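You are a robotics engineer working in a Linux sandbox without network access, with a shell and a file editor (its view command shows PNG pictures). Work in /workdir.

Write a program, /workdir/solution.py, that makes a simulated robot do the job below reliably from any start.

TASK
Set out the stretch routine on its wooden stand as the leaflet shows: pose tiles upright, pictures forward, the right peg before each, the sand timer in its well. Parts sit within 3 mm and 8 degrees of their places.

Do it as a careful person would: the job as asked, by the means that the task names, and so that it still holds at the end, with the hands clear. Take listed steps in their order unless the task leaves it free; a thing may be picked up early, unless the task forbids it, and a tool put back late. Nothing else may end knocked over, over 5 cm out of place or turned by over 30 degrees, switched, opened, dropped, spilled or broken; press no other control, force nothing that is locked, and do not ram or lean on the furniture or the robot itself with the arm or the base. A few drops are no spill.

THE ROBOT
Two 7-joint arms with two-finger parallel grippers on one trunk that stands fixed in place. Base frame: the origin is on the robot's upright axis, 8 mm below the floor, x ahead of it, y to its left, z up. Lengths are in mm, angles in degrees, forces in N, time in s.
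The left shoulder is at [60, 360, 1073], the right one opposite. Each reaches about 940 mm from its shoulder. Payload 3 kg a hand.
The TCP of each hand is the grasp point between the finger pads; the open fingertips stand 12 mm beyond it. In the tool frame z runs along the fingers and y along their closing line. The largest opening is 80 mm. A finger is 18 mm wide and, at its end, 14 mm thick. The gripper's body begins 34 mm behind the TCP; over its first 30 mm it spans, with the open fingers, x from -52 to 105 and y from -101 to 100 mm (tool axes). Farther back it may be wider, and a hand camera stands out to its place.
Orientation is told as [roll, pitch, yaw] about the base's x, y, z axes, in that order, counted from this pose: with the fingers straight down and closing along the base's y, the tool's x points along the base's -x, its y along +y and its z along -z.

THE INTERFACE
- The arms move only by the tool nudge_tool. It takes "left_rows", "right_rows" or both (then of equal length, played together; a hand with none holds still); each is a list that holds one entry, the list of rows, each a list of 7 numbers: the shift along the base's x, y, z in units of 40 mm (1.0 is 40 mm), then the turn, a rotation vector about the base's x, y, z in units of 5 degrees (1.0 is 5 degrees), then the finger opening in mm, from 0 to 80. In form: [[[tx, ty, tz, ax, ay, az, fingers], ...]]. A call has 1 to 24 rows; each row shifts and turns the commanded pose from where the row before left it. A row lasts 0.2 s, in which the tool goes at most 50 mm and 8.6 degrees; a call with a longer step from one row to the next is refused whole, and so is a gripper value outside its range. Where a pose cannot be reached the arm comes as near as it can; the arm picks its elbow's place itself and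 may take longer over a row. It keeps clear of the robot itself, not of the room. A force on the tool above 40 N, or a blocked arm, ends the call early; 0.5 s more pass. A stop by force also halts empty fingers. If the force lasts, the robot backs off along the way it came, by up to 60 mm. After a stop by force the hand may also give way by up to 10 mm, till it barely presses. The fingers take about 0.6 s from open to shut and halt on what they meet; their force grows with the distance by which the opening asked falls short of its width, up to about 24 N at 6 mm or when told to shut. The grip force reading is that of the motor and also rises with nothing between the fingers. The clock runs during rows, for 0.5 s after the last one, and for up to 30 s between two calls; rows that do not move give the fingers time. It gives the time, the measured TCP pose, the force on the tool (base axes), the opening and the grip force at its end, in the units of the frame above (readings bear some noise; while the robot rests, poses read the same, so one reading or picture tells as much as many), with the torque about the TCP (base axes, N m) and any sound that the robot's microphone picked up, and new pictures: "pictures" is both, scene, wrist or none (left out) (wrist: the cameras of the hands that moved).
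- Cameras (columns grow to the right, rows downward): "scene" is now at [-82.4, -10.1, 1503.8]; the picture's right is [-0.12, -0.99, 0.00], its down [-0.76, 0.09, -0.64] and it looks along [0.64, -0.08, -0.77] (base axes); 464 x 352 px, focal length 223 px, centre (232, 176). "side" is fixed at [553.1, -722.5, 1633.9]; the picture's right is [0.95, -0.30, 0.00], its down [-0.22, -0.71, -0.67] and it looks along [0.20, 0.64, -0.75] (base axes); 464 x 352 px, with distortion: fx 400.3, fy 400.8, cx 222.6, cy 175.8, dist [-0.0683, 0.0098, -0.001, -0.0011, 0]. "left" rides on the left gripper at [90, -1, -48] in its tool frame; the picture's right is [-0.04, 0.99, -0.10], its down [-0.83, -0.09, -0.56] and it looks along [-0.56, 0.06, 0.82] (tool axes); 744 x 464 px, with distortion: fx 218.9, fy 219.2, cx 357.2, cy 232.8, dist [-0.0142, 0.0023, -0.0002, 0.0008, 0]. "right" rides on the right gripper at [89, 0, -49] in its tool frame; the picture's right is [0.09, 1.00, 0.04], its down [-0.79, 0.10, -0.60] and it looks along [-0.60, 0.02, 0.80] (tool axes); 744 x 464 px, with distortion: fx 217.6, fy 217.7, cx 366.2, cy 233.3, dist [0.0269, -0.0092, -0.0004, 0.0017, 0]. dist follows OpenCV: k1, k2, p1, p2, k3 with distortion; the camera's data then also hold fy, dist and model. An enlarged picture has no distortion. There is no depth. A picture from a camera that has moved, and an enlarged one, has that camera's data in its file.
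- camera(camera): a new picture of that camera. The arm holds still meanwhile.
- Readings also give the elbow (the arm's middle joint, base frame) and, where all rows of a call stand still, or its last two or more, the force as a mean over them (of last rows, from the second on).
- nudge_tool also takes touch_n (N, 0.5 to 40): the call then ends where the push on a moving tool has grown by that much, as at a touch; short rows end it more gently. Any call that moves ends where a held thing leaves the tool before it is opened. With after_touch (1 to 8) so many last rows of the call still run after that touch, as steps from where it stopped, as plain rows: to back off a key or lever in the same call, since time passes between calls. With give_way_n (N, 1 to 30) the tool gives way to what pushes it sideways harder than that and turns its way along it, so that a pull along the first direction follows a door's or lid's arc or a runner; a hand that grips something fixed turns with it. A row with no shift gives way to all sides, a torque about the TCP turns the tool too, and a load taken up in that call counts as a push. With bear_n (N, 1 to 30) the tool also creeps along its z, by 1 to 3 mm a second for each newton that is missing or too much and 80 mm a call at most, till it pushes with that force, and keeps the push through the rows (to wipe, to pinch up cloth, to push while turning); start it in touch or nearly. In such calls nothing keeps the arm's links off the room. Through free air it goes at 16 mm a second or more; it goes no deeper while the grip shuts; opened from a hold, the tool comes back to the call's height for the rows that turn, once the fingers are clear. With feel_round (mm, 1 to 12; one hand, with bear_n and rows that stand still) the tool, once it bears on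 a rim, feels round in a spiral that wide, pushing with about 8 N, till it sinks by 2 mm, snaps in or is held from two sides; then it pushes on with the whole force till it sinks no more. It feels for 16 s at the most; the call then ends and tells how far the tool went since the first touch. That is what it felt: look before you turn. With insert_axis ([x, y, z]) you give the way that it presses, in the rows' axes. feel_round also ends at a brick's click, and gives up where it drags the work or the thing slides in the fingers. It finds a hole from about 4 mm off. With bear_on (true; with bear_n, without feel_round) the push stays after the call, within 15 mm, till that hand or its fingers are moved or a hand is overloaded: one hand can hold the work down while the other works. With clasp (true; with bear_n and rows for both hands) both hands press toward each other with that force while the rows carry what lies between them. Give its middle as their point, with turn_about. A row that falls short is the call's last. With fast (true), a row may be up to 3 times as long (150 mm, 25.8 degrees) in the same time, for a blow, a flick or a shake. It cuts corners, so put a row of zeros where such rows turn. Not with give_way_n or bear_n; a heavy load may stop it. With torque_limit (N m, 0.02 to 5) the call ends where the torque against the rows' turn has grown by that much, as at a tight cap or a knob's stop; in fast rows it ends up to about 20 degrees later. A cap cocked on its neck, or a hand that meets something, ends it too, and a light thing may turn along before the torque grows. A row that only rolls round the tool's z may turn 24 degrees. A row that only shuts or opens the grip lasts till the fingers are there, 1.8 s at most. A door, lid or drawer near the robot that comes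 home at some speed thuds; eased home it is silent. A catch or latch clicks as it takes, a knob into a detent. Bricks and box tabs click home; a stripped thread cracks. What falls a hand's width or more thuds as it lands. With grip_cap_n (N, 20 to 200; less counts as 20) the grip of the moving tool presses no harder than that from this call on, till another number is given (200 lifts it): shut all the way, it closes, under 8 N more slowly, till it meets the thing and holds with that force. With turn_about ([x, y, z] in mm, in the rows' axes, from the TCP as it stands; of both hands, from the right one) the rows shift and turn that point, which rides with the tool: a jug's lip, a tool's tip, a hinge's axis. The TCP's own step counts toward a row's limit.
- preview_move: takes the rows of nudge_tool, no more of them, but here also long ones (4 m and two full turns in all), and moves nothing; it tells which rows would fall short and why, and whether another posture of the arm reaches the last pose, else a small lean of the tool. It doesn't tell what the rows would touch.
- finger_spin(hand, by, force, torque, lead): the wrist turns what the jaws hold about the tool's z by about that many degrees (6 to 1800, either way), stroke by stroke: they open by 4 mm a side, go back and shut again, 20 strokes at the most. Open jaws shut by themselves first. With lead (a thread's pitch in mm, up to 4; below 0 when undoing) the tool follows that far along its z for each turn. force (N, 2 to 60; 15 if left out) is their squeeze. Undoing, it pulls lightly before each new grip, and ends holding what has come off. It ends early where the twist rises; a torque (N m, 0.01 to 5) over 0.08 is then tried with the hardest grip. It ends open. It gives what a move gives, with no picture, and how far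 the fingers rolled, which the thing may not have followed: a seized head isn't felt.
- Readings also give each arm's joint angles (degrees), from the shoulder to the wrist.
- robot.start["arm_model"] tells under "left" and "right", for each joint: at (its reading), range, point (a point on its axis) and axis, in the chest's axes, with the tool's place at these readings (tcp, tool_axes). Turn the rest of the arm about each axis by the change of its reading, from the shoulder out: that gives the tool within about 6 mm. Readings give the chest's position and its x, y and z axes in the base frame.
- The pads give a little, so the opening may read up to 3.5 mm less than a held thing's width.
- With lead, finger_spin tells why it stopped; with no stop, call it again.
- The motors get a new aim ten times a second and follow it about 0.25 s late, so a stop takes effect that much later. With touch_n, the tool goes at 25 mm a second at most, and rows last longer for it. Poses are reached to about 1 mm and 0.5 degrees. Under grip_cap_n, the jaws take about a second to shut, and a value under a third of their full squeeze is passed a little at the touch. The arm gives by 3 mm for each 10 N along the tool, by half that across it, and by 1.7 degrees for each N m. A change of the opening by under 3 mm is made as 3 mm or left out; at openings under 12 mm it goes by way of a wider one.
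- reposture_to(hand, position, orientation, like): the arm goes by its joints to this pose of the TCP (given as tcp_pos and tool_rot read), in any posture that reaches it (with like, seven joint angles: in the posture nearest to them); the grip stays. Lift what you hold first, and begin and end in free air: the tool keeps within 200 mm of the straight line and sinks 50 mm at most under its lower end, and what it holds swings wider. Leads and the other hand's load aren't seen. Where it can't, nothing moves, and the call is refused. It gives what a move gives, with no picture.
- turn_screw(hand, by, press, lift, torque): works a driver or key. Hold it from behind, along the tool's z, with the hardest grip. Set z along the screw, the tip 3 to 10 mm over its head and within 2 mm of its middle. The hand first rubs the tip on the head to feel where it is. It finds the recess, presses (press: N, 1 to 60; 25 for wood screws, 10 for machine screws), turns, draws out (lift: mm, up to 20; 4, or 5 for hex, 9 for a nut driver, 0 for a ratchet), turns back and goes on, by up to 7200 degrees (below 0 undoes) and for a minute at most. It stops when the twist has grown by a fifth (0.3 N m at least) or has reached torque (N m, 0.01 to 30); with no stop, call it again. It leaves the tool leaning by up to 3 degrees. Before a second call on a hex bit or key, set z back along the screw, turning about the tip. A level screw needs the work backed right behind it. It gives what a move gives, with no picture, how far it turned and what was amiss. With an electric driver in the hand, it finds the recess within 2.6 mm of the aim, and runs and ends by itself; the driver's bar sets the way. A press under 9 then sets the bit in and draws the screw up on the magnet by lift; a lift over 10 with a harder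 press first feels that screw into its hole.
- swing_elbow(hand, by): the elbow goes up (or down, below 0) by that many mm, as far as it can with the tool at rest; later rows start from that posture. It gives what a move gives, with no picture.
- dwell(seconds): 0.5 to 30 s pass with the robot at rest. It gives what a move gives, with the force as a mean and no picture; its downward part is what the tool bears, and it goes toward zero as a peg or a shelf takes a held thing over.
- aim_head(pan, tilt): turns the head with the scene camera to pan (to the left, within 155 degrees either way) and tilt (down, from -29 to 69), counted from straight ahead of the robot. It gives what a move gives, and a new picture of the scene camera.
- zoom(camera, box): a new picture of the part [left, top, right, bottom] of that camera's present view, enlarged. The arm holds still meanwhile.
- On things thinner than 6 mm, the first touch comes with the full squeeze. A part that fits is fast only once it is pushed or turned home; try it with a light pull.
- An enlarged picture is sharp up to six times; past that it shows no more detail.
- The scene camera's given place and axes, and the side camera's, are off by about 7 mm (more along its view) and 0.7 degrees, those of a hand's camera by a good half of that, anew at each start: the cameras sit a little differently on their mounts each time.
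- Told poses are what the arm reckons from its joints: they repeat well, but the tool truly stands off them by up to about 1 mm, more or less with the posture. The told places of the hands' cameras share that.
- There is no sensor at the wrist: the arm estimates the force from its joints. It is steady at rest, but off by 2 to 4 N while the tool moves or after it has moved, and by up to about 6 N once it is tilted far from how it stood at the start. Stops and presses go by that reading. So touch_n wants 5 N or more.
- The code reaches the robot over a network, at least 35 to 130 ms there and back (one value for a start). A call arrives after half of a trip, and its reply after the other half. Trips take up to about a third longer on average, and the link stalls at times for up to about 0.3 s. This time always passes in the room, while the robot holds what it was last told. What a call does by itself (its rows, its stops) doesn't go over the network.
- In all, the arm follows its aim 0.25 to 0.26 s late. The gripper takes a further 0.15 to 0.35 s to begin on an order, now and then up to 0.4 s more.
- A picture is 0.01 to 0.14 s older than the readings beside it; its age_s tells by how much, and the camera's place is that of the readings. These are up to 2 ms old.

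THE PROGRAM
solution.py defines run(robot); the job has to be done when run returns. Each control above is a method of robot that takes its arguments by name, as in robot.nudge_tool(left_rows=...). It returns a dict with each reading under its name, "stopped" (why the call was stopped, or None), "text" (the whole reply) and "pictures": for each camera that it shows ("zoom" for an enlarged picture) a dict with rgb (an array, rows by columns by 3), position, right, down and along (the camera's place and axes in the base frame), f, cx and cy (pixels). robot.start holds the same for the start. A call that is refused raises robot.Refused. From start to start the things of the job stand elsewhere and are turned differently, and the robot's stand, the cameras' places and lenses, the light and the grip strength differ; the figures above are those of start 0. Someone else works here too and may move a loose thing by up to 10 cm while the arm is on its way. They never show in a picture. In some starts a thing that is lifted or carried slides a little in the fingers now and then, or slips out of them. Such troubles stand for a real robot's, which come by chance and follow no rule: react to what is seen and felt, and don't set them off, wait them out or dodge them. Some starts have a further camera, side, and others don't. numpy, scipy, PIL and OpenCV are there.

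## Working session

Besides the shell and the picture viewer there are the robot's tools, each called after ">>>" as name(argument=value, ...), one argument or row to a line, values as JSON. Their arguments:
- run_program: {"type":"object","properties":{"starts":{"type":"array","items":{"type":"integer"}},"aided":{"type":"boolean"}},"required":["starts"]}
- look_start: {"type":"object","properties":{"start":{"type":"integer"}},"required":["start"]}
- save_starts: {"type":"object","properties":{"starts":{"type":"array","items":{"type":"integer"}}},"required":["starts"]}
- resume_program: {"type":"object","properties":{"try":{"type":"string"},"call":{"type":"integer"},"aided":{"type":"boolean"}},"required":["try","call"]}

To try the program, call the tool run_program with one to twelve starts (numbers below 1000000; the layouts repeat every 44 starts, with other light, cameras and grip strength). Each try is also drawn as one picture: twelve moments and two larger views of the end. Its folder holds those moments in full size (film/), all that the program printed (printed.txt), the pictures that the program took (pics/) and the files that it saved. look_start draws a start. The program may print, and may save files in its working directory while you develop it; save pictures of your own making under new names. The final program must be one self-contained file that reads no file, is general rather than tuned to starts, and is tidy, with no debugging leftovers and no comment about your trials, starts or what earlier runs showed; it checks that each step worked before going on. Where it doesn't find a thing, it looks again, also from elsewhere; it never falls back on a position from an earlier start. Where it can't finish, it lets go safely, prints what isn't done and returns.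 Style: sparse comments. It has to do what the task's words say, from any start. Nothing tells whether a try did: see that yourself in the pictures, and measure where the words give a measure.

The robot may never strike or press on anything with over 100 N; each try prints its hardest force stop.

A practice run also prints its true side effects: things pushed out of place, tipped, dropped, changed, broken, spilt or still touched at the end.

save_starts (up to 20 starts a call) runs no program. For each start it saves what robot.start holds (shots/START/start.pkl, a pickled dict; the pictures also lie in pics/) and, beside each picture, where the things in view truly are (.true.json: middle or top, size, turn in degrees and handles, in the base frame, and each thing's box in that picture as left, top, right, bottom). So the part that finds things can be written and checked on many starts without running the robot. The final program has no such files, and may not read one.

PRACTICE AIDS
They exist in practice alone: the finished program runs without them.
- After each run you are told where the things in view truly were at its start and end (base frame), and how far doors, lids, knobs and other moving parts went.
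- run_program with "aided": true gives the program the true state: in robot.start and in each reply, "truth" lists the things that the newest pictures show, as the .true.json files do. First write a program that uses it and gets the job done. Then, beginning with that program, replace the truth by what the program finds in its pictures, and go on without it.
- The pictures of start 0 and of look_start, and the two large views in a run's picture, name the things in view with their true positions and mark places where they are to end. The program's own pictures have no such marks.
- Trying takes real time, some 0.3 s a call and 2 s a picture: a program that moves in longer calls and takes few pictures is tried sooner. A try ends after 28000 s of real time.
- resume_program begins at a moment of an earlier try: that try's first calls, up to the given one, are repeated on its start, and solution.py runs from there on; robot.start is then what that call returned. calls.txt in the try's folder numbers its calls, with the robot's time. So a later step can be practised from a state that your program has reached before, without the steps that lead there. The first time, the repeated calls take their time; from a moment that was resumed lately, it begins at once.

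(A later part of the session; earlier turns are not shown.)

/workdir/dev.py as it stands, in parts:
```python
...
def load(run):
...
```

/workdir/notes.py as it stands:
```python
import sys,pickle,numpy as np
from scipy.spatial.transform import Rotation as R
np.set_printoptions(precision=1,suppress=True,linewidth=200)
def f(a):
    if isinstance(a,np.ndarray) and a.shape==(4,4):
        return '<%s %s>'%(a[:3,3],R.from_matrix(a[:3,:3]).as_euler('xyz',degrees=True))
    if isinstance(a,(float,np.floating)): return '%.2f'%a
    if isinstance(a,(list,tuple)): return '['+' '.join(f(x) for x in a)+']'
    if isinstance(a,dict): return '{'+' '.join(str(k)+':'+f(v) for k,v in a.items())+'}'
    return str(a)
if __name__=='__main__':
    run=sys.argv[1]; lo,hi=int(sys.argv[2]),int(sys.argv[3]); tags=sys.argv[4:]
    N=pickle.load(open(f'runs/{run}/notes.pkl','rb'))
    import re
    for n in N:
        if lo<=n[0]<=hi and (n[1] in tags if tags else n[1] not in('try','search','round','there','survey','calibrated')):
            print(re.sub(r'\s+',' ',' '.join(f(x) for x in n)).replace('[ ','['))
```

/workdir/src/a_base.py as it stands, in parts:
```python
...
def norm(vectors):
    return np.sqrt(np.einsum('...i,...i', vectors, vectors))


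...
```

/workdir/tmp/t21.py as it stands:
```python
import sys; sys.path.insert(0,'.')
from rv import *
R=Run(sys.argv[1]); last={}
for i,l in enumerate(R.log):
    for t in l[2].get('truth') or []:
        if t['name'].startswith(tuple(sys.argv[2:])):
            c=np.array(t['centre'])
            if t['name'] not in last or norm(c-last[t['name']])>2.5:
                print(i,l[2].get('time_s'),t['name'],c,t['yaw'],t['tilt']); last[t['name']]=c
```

```bash
cd /workdir && cat > tmp/t61.py <<'EOF'
import sys,os,pickle,numpy as np
E=[]
for run in sorted(os.listdir('runs')):
    if run[:3] not in sys.argv[1:]: continue
    log=pickle.load(open(f'runs/{run}/log.pkl','rb'))
    for h in('left','right'):
        ep=None; start=None
        for i,l in enumerate(log):
            r=l[2]
            if h+'_elbow' not in r: continue
            p=np.array(r[h+'_tcp_pos']); J=np.array(r[h+'_joint angles'])
            if start is None or np.linalg.norm(abs(p)-(400,500,1100))<8:
                if ep: E.append((run,h,start,np.array(ep)))
                ep=[]; start=(i,J)
            elif p[2]<1060: ep.append((i,*J))
        if ep: E.append((run,h,start,np.array(ep)))
j0=np.array([e[2][1][0] for e in E]); mx=np.array([abs(e[3][:,1]).max() for e in E]); first=np.array([e[2][0]==0 for e in E])
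for lo,hi in zip([-200,-20,-10,0,5,15,20,25,30,40],[-20,-10,0,5,15,20,25,30,40,200]):
    s=(j0>=lo)&(j0<hi)
    if s.any(): print(lo,hi,s.sum(),'flips',(mx[s]>100).sum(),'max',mx[s].max())
for e,m in zip(E,mx):
    if m>100: k=np.argmax(abs(e[3][:,1])>100); print(e[0],e[1],e[2][0],e[2][1][:3].round(),'->',e[3][max(k-1,0)][:4].round(),e[3][k][:4].round(),m)
EOF
python tmp/t61.py 015 016 017 018 019 020; python notes.py 020_start133 72 175 move seen reference hold lower put | cut -c1-200; python tmp/t21.py 020_start133 'left twist' | head
```

```text
-200 -20 190 flips 1 max 146.4
-20 -10 231 flips 1 max 135.0
-10 0 230 flips 1 max 101.5
0 5 159 flips 2 max 110.8
5 15 398 flips 4 max 153.1
15 20 79 flips 3 max 148.3
20 25 77 flips 11 max 140.3
25 30 47 flips 12 max 163.9
30 40 79 flips 31 max 164.1
40 200 25 flips 13 max 164.1
015_start14 left 711 [ 22. -43. -37.] -> [715.  74.  24. -47.] [ 717.  119.    8. -101.] 118.6
015_start14 right 201 [ 40. -55. -49.] -> [ 206.  121.  -36. -104.] [ 206.  121.  -36. -104.] 125.3
015_start14 right 379 [ 27. -46. -41.] -> [465.  63.  24. -35.] [466. 110.  63. -71.] 111.4
016_start44 left 116 [ 45. -61. -52.] -> [ 118.  155.  -66. -113.] [ 118.  155.  -66. -113.] 163.6
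016_start44 right 426 [ 30. -48. -43.] -> [ 427.  149.  -49. -130.] [ 427.  149.  -49. -130.] 148.9
016_start44 right 787 [-10. -34. -11.] -> [ 789.  104.  -73. -101.] [ 789.  104.  -73. -101.] 135.0
016_start46 left 75 [ 30. -48. -44.] -> [  80.  155.  -59. -127.] [  80.  155.  -59. -127.] 161.6
016_start51 left 575 [  9. -38. -27.] -> [ 577.  132.  -38. -133.] [ 577.  132.  -38. -133.] 153.1
016_start53 left 158 [  7. -37. -25.] -> [175.  73.  18. -46.] [ 177.  151.    9. -134.] 150.9
016_start53 left 263 [ 31. -48. -44.] -> [ 264.  152.  -45. -126.] [ 264.  152.  -45. -126.] 151.7
016_start53 right 180 [ 35. -52. -47.] -> [ 181.  152.  -43. -124.] [ 181.  152.  -43. -124.] 152.2
016_start53 right 231 [ 42. -58. -51.] -> [ 232.  148.  -48. -118.] [ 232.  148.  -48. -118.] 148.4
016_start53 right 541 [  4. -37. -23.] -> [554.  62.  37. -21.] [555. 111.  66. -68.] 110.8
016_start53 right 654 [ 30. -48. -44.] -> [658.  91.  28. -59.] [ 660.  140.   20. -109.] 140.3
016_start61 left 153 [ 30. -48. -44.] -> [ 154.  148.  -47. -128.] [ 154.  148.  -47. -128.] 147.8
016_start61 left 213 [ 25. -45. -40.] -> [216.  72.  26. -53.] [ 218.  117.   11. -103.] 116.9
016_start61 right 343 [  3. -36. -22.] -> [368. -10.  72.  46.] [ 369. -106.   34.  107.] 106.1
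016_start62 right 345 [ 29. -47. -43.] -> [ 350.  147.  -47. -128.] [ 350.  147.  -47. -128.] 163.9
017_start103 left 192 [ 31. -48. -44.] -> [ 193.  154.  -52. -129.] [ 193.  154.  -52. -129.] 154.1
017_start103 left 204 [ 36. -52. -47.] -> [ 205.  128.  -37. -116.] [ 205.  128.  -37. -116.] 152.9
017_start103 left 1419 [ 30. -48. -44.] -> [1423.  152.  -50. -129.] [1423.  152.  -50. -129.] 152.3
017_start103 left 1438 [ 37. -52. -48.] -> [1442.  153.  -51. -127.] [1442.  153.  -51. -127.] 154.1
017_start103 left 1460 [ 38. -54. -48.] -> [1464.  159.  -59. -124.] [1464.  159.  -59. -124.] 158.6
017_start106 left 551 [-37. -34.  13.] -> [ 552. -115.  -76.  132.] [ 552. -115.  -76.  132.] 146.4
017_start107 left 74 [ 15. -40. -32.] -> [ 89.  79.  26. -49.] [  91.  127.   14. -102.] 127.3
017_start107 left 280 [ 22. -43. -37.] -> [286.  76.  25. -47.] [288. 117.  13. -93.] 117.3
017_start107 right 95 [ 28. -47. -42.] -> [100.  85.  28. -55.] [ 102.  126.   14. -100.] 126.0
017_start107 right 291 [ 36. -52. -47.] -> [ 292.  154.  -49. -126.] [ 292.  154.  -49. -126.] 153.8
017_start107 right 695 [ 36. -52. -47.] -> [ 696.  152.  -46. -126.] [ 696.  152.  -46. -126.] 151.9
017_start89 right 113 [ 37. -53. -48.] -> [ 114.  149.  -43. -124.] [ 114.  149.  -43. -124.] 148.8
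017_start89 right 134 [ 39. -55. -49.] -> [ 135.  149.  -45. -122.] [ 135.  149.  -45. -122.] 148.6
017_start89 right 161 [ 40. -55. -49.] -> [ 162.  146.  -46. -120.] [ 162.  146.  -46. -120.] 146.2
017_start89 right 179 [ 41. -56. -50.] -> [ 180.  143.  -47. -118.] [ 180.  143.  -47. -118.] 142.7
017_start89 right 236 [ 41. -57. -50.] -> [ 237.  145.  -48. -118.] [ 237.  145.  -48. -118.] 144.8
017_start89 right 272 [ 42. -58. -50.] -> [283.  59. -16. -62.] [ 284.  144.  -41. -122.] 148.2
017_start89 right 681 [ -6. -35. -14.] -> [694.  55.  30. -21.] [695. 101.  43. -61.] 101.5
017_start91 left 172 [ 32. -49. -45.] -> [ 173.  164.  -65. -119.] [ 173.  164.  -65. -119.] 163.7
017_start91 left 246 [ 33. -49. -45.] -> [ 247.  161.  -57. -121.] [ 247.  161.  -57. -121.] 163.6
017_start91 left 478 [ 48. -64. -53.] -> [ 479.  142.  -67. -108.] [ 479.  142.  -67. -108.] 147.4
017_start91 left 526 [ 47. -63. -53.] -> [ 527.  145.  -68. -113.] [ 527.  145.  -68. -113.] 153.3
017_start91 left 571 [ 49. -65. -53.] -> [ 572.  157.  -57. -126.] [ 572.  157.  -57. -126.] 163.8
017_start98 left 383 [ 22. -43. -38.] -> [386.  74.  27. -44.] [388. 114.  10. -92.] 114.2
017_start98 left 876 [ 36. -52. -47.] -> [ 877.  158.  -53. -123.] [ 877.  158.  -53. -123.] 157.9
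017_start98 left 885 [ 40. -55. -49.] -> [ 889.  160.  -56. -122.] [ 889.  160.  -56. -122.] 159.6
017_start98 left 937 [ 38. -54. -48.] -> [950.  88.  55. -50.] [951. 113.  86. -73.] 113.3
017_start98 left 1097 [ 28. -47. -42.] -> [1104.   84.   30.  -52.] [1106.  107.   14.  -81.] 107.3
017_start98 left 1220 [ 29. -47. -42.] -> [1228.   80.   29.  -51.] [1230.  118.   13.  -92.] 118.3
017_start98 left 1355 [ 23. -44. -39.] -> [1358.   75.   27.  -46.] [1360.  114.   10.  -92.] 114.2
017_start98 left 1414 [ 28. -47. -42.] -> [1418.   80.   30.  -50.] [1420.  114.   12.  -89.] 114.0
017_start98 left 1465 [ 29. -47. -42.] -> [1469.   80.   30.  -50.] [1471.  114.   12.  -89.] 114.3
017_start98 right 95 [ 13. -39. -31.] -> [133.  72.  21. -46.] [ 135.  141.   11. -124.] 140.9
017_start98 right 590 [ 31. -48. -44.] -> [ 591.  151.  -45. -126.] [ 591.  151.  -45. -126.] 150.9
017_start98 right 786 [ 25. -44. -40.] -> [802.  90.  34. -63.] [804. 126.  20. -99.] 126.4
017_start98 right 1110 [ 36. -52. -47.] -> [1111.  148.  -44. -124.] [1111.  148.  -44. -124.] 148.4
017_start98 right 1377 [ 23. -44. -38.] -> [1381.   80.   25.  -52.] [1383.  138.   15. -117.] 137.9
017_start98 right 1434 [ 20. -42. -36.] -> [1439.   76.   22.  -50.] [1441.  134.   12. -115.] 134.0
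018_start22 left 55 [ 26. -45. -40.] -> [ 61.  72.  16. -51.] [  63.  150.   12. -138.] 150.0
018_start22 left 486 [ 16. -40. -33.] -> [490.  75.  17. -54.] [ 492.  148.   12. -134.] 148.3
018_start22 right 67 [ 24. -45. -40.] -> [ 71.  76.  31. -42.] [ 73. 109.  13. -79.] 108.8
018_start22 right 475 [ 36. -52. -47.] -> [ 476.  161.  -62. -126.] [ 476.  161.  -62. -126.] 163.8
018_start22 right 502 [ 45. -61. -52.] -> [ 503.  155.  -71. -114.] [ 503.  155.  -71. -114.] 163.7
018_start26 right 242 [ 28. -47. -42.] -> [ 243.  120.  -28. -116.] [ 243.  120.  -28. -116.] 157.4
018_start31 left 689 [ 25. -45. -40.] -> [693.  69.  33. -45.] [695. 100.  17. -78.] 100.1
019_start64 left 100 [ 20. -42. -36.] -> [103.  78.  21. -48.] [ 105.  145.   12. -123.] 144.9
019_start64 left 265 [ 34. -50. -46.] -> [ 269.  155.  -48. -124.] [ 269.  155.  -48. -124.] 154.9
019_start64 left 320 [ 38. -54. -49.] -> [ 321.  138.  -48. -121.] [ 321.  138.  -48. -121.] 155.3
019_start64 right 84 [ 36. -52. -47.] -> [  85.  116.  -34. -108.] [  85.  116.  -34. -108.] 156.8
019_start64 right 161 [ 40. -56. -49.] -> [ 162.  131.  -53. -114.] [ 162.  131.  -53. -114.] 164.1
019_start64 right 219 [ 52. -68. -54.] -> [220. 117. -66. -97.] [220. 117. -66. -97.] 163.8
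019_start67 left 628 [ 25. -45. -40.] -> [635.  69.  33. -46.] [637. 104.  14. -85.] 105.1
019_start70 left 581 [ 35. -51. -47.] -> [ 582.  164.  -61. -120.] [ 582.  164.  -61. -120.] 163.9
020_start132 left 132 [ 45. -61. -52.] -> [ 133.  155.  -67. -113.] [ 133.  155.  -67. -113.] 164.1
020_start133 left 638 [ 22. -43. -38.] -> [644.  73.  28. -44.] [646. 102.   8. -83.] 102.2
020_start133 right 93 [ 23. -44. -39.] -> [ 96.  82.  23. -54.] [  98.  140.   16. -118.] 140.3
020_start133 right 613 [ 33. -50. -45.] -> [ 614.  150.  -43. -126.] [ 614.  150.  -43. -126.] 149.6
020_start133 right 631 [ 40. -56. -49.] -> [ 632.  145.  -45. -119.] [ 632.  145.  -45. -119.] 148.4
020_start133 right 650 [ 41. -56. -50.] -> [ 651.  145.  -51. -118.] [ 651.  145.  -51. -118.] 145.3
020_start133 right 669 [ 40. -56. -50.] -> [ 670.  149.  -52. -120.] [ 670.  149.  -52. -120.] 148.6
020_start141 right 450 [  6. -37. -25.] -> [462.  83.  46. -44.] [463. 111.  70. -68.] 111.0
72 move orange tile 5.62 left 8 <[786.5 215.6 872.7] [180. -0. 83.3]> wood rack <[551.5 -268. 817.7] [-0. -0. 174.4]>
78 seen orange tile <[786.2 216.7 817.6] [0. 0. 173.1]>
82 reference orange tile <[786.4 216.7 817.6] [0. 0. 173.2]> <[785.9 216.7 817.1] [0. 0. 173.2]>
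84 hold orange tile <[786.1 217. 840.1] [0. 0. 173.2]> [-3. 0. 0.] 0.85 0.88
85 put orange tile False [-0.4 0.2 -2.3]
124 move orange tile 6.71 left 52 <[737.7 226.6 860.3] [176.3 3.5 172.5]> wood stand <[777. 34.8 850.9] [0. 0. -5.6]>
129 seen orange tile <[794. 221. 829.7] [6.8 71.5 -177.8]>
133 reference orange tile <[794.2 222.1 829.7] [-11.5 71.2 162.5]> <[795.1 222.4 831.3] [-11.5 71.2 162.5]>
135 hold orange tile <[793.8 221.9 852. ] [-11.5 71.2 162.4]> [-2. 0. -4.] 0.26 0.46
140 hold orange tile <[777.2 34.6 895.1] [0.1 -0. -5.5]> [1. 0. 2.] 0.73 0.74
143 hold orange tile <[779.8 33.7 868.7] [-0.2 -0. -5.9]> [-3. 0. 4.] 0.62 0.67
145 hold orange tile <[776.5 34.4 872.3] [-0.2 -0. -5.9]> [3. 0. -1.] 0.69 0.70
147 lower 0 0 10.93 [2.2 1.9 -1.8]
149 lower 0 0 10.24 [1.2 1.5 -1.1]
151 lower 1.60 0 10.63 [2.3 0.5 -0.3]
153 lower 1.60 0 10.18 [2.1 0.6 0.3]
155 lower -1.60 0 10.23 [1.1 0.2 -2.2]
157 lower -1.60 0 10.67 [1.8 0.3 -2. ]
159 lower 0 1.60 10.33 [1.8 0.3 -1.4]
161 lower 0 1.60 9.69 [0.8 1.2 -0.9]
161 put orange tile True [0.8 1.2 -0.9]
163 move yellow tile 2.16 left 52 <[602.3 234.1 884. ] [179.5 -20. 176.3]> wood stand <[769.8 -38.9 851. ] [0. 0. -5.6]>
170 seen yellow tile <[601.3 234.1 816.1] [-0.5 -0. 175.8]>
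174 reference yellow tile <[601.4 234.9 816.2] [-0.8 -0. 175.9]> <[601.3 233.9 816.1] [-0.8 -0. 175.9]>
```

```bash
cd /workdir && ls && wc -l src/* && cat src/f_arm.py
```

```text
ba.py
ba2.py
build.py
calls.py
data.py
dev.py
ed.py
ends.py
geo.py
look.py
mont.py
notes.py
pics
probe_lib.py
runs
rv.py
shots
solution.py
src
start0
summ.py
tmp
tr.py
truth.py
  102 src/a_base.py
  134 src/b_parts.py
  205 src/c_view.py
  109 src/d_leaflet.py
  180 src/d_see.py
   39 src/dev_tail.py
  157 src/e_scene.py
  167 src/f_arm.py
  283 src/g_plan.py
  568 src/h_job.py
 1944 total


# ---------------------------------------------------------------- the arms

TOOL_DOWN = np.diag([-1.0, 1.0, -1.0, 1.0])
UPPER_ARM, FOREARM, WRIST_OFFSET, TOOL_LENGTH = 326.5, 392.5, 88, 207
REST_JOINTS = [10, -38, -26, 146, -18, 70, -96]


def swing_of(tools):
    """The rotation vector that leans the fingers from straight down to where they point."""
    along = tools[..., :3, 2]
    return unit(np.cross(-UP, along)) * angle(-UP, along)[..., None]


def across(vectors, axes):
    return unit(vectors - axes * np.sum(vectors * axes, -1, keepdims=True))


class Arm:
    def __init__(self, robot, name):
        self.robot, self.name, self.camera = robot, name, Camera(robot, name)
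        self.side = 1 if name == 'left' else -1
        self.shoulder = np.add(robot.start['chest position'],
                               robot.start['arm_model'][name]['point'][0])
        self.rest = level(400, 500 * self.side, 1100, -90 * self.side) @ TOOL_DOWN
        self.read(robot.start)
        self.aim, self.opening = self.pose, 80.0
        self.part = self.held = self.apparent = self.taken = None

    def read(self, reply):
        turn = Rotation.from_euler('xyz', reply[self.name + '_tool_rot'], degrees=True)
        self.pose = pose(reply[self.name + '_tcp_pos'], turn.as_rotvec(degrees=True)) @ TOOL_DOWN
        self.width = reply[self.name + '_width']
        self.joints = np.array(reply[self.name + '_joint angles'])
        self.force = np.array(reply[self.name + '_force'])  # dev

    def twist_of(self, tools):
        """The turn about the fingers, counted the way that this wrist can wind."""
        yaw = yaw_of(pose(turn=-swing_of(tools)) @ tools @ TOOL_DOWN)
        return self.side * ((self.side * yaw + 255) % 360 - 255)

    def to_wrist(self, tools):
        along = tools[..., :3, 2]
        flange = tools[..., :3, 3] - TOOL_LENGTH * along - self.shoulder
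        return flange - WRIST_OFFSET * across(flange, along)

    def spare_reach(self, tools):
        return UPPER_ARM + FOREARM - norm(self.to_wrist(tools))

    def within_reach(self, tool, spare):
        while self.spare_reach(tool) < spare:
            tool = shifted(tool, across(self.shoulder - tool[:3, 3], UP))
        return tool

    def strain(self, tools):
        """How awkward each of the poses is with the elbow up; infinite where it is out of reach."""
        spare = np.minimum(self.spare_reach(tools), self.spare_reach(shifted(tools, 50 * UP)))
        span, way = norm(self.to_wrist(tools))[:, None], unit(self.to_wrist(tools))
        cosine = (FOREARM ** 2 + span ** 2 - UPPER_ARM ** 2) / (2 * FOREARM * span)
        dip = np.arccos(cosine.clip(-1, 1))
        forearm = way * np.cos(dip) - across(UP, way) * np.sin(dip)
        local = np.einsum('ni,nij->nj', forearm, tools[:, :3, :3])
        roll = angle(across(tools[:, :3, 2], forearm), across(-UP, forearm))
        bend = angle(local, UP)
        wound = (self.side * np.degrees(np.arctan2(local[:, 1], -local[:, 0])) + 135) % 360 - 180
        possible = ((spare > 4) & (abs(wound) < 150) & (tools[:, 2, 2] < -0.1)
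                    & (abs(self.side * self.twist_of(tools) + 75) < 165))
        strain = ((1 - spare / 25).clip(0) ** 2 + (1 - bend / 20).clip(0)
                  + (roll / 100 - 1).clip(0) * 2 + (abs(wound) / 135 - 1).clip(0) * 5
                  + (tools[:, 2, 2] + 0.4).clip(0) * 12 + 0.05 * (1 - tools[:, 0, 0]))
        return np.where(possible, strain, np.inf)

    def between(self, start, end, step=40):
        """Poses a row apart that lead from start to end, slower at both ends."""
        first, last = (np.r_[tool[:3, 3], swing_of(tool), self.twist_of(tool)]
                       for tool in (start, end))
        change = last - first
        rows = max(norm(change[:3]) / step, (norm(change[3:6]) + abs(change[6])) / 8, 1)
        shares = np.cumsum([0.4] + [1] * int(np.ceil(rows - 0.8)) + [0.4])
        values = first + change * (shares / shares[-1])[:, None]
        return list(pose(values[:, :3], values[:, 3:6]) @ level(0, 0, 0, values[:, 6]) @ TOOL_DOWN)

    def path(self, stops, step=40):
        tools = []
        for start, end in zip((self.aim, *stops), stops):
            if abs(end - start).max() > 1e-3:
                tools += self.between(start, end, step) + [end]
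        return tools or [self.aim]

    def rows(self, tools):
        rows = [[*((b[:3, 3] - a[:3, 3]) / 40).tolist(), *(turn_of(b @ inverse(a)) / 5).tolist(),
                 float(self.opening)] for a, b in zip([self.aim] + tools, tools)]
        return {self.name + '_rows': [rows]}

    def reaches(self, *stops):
        tools = []
        for start, end in zip((self.aim, *stops), stops):
            way = self.between(start, end)
            tools += way[::-int(np.ceil(len(way) / (24 // len(stops))))][::-1]
        return 'fall short' not in self.robot.preview_move(**self.rows(tools))['text']

    def play(self, tools, **options):
        """Goes through the poses, one a row; tells why it stopped early, or None."""
        for first in range(0, len(tools), 24):
            batch = tools[first:first + 24]
            reply = self.robot.nudge_tool(**self.rows(batch), **options)
            self.read(reply)
            self.aim = batch[-1]
            stopped = reply['stopped'] or ('out of reach' if self.miss() > 8 else None)
            if stopped:
                self.aim = self.pose
                break
        if self.part and self.width < self.opening + 3:
            lost, self.part = self.part, None
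            raise Trouble(f'the {lost} has slipped out of the fingers')
        return stopped

    def miss(self):
        off = inverse(self.aim) @ self.pose
        return max(norm(off[:3, 3]), 1.5 * norm(turn_of(off)))

    def go(self, *stops, step=40):
        """Goes through free air by way of the stops."""
        for _ in range(2):
            if stopped := self.play(self.path(stops, step)):
                raise Trouble(f'the {self.name} arm did not get there: {stopped}')
            if self.miss() < 1:
                # Each arrival scatters a little, so the reckoned aim follows the readings slowly.
                off = inverse(self.aim) @ self.pose
                self.aim = self.aim @ pose(0.3 * off[:3, 3], 0.3 * turn_of(off))
                return
            self.aim, stops = self.pose, stops[-1:]

    def feel(self, target, force):
        """Goes slowly to the target or till it pushes with the force; tells how far is left."""
        way = unit(target[:3, 3] - self.aim[:3, 3])
        self.play(self.path([target], step=4), touch_n=force)
        return (target[:3, 3] - self.pose[:3, 3]) @ way

    def wiggle(self):
        """Presses the held part down lightly while shifting and turning it to and fro."""
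        foot = pose((self.pose @ self.held)[:3, 3])
        x, y, yaw = np.sin(np.outer((2, 1, 3), np.linspace(0, 2 * np.pi, 22)))
        self.play(list(foot @ level(1.5 * x, 1.5 * y, -3, 3 * yaw) @ inverse(foot) @ self.pose))

    def set_fingers(self, opening):
        """Opens or shuts the fingers, and stops pressing down."""
        self.opening = float(np.clip(opening, 0, 80))
        self.play([shifted(self.aim, max(self.pose[2, 3] - self.aim[2, 3], 0) * UP)] * 2)

    def rests(self):
        return norm(self.aim[:3, 3] - self.rest[:3, 3]) < 5

    def unwind(self):
        """From free air, brings the joints back to their usual posture at rest."""
        if not self.rests() or abs(self.joints - REST_JOINTS).max() > 50:
            with suppress(self.robot.Refused):
                self.read(self.robot.reposture_to(
                    hand=self.name, position=self.rest[:3, 3].tolist(),
                    orientation=[0, 0, -90 * self.side], like=REST_JOINTS))
                self.aim = self.pose

    def look(self):
        view = self.camera.look()
        view.hand = placed(finger_boxes(self.width + 4) + PALM_BOXES[:2], self.pose)
        return view
```

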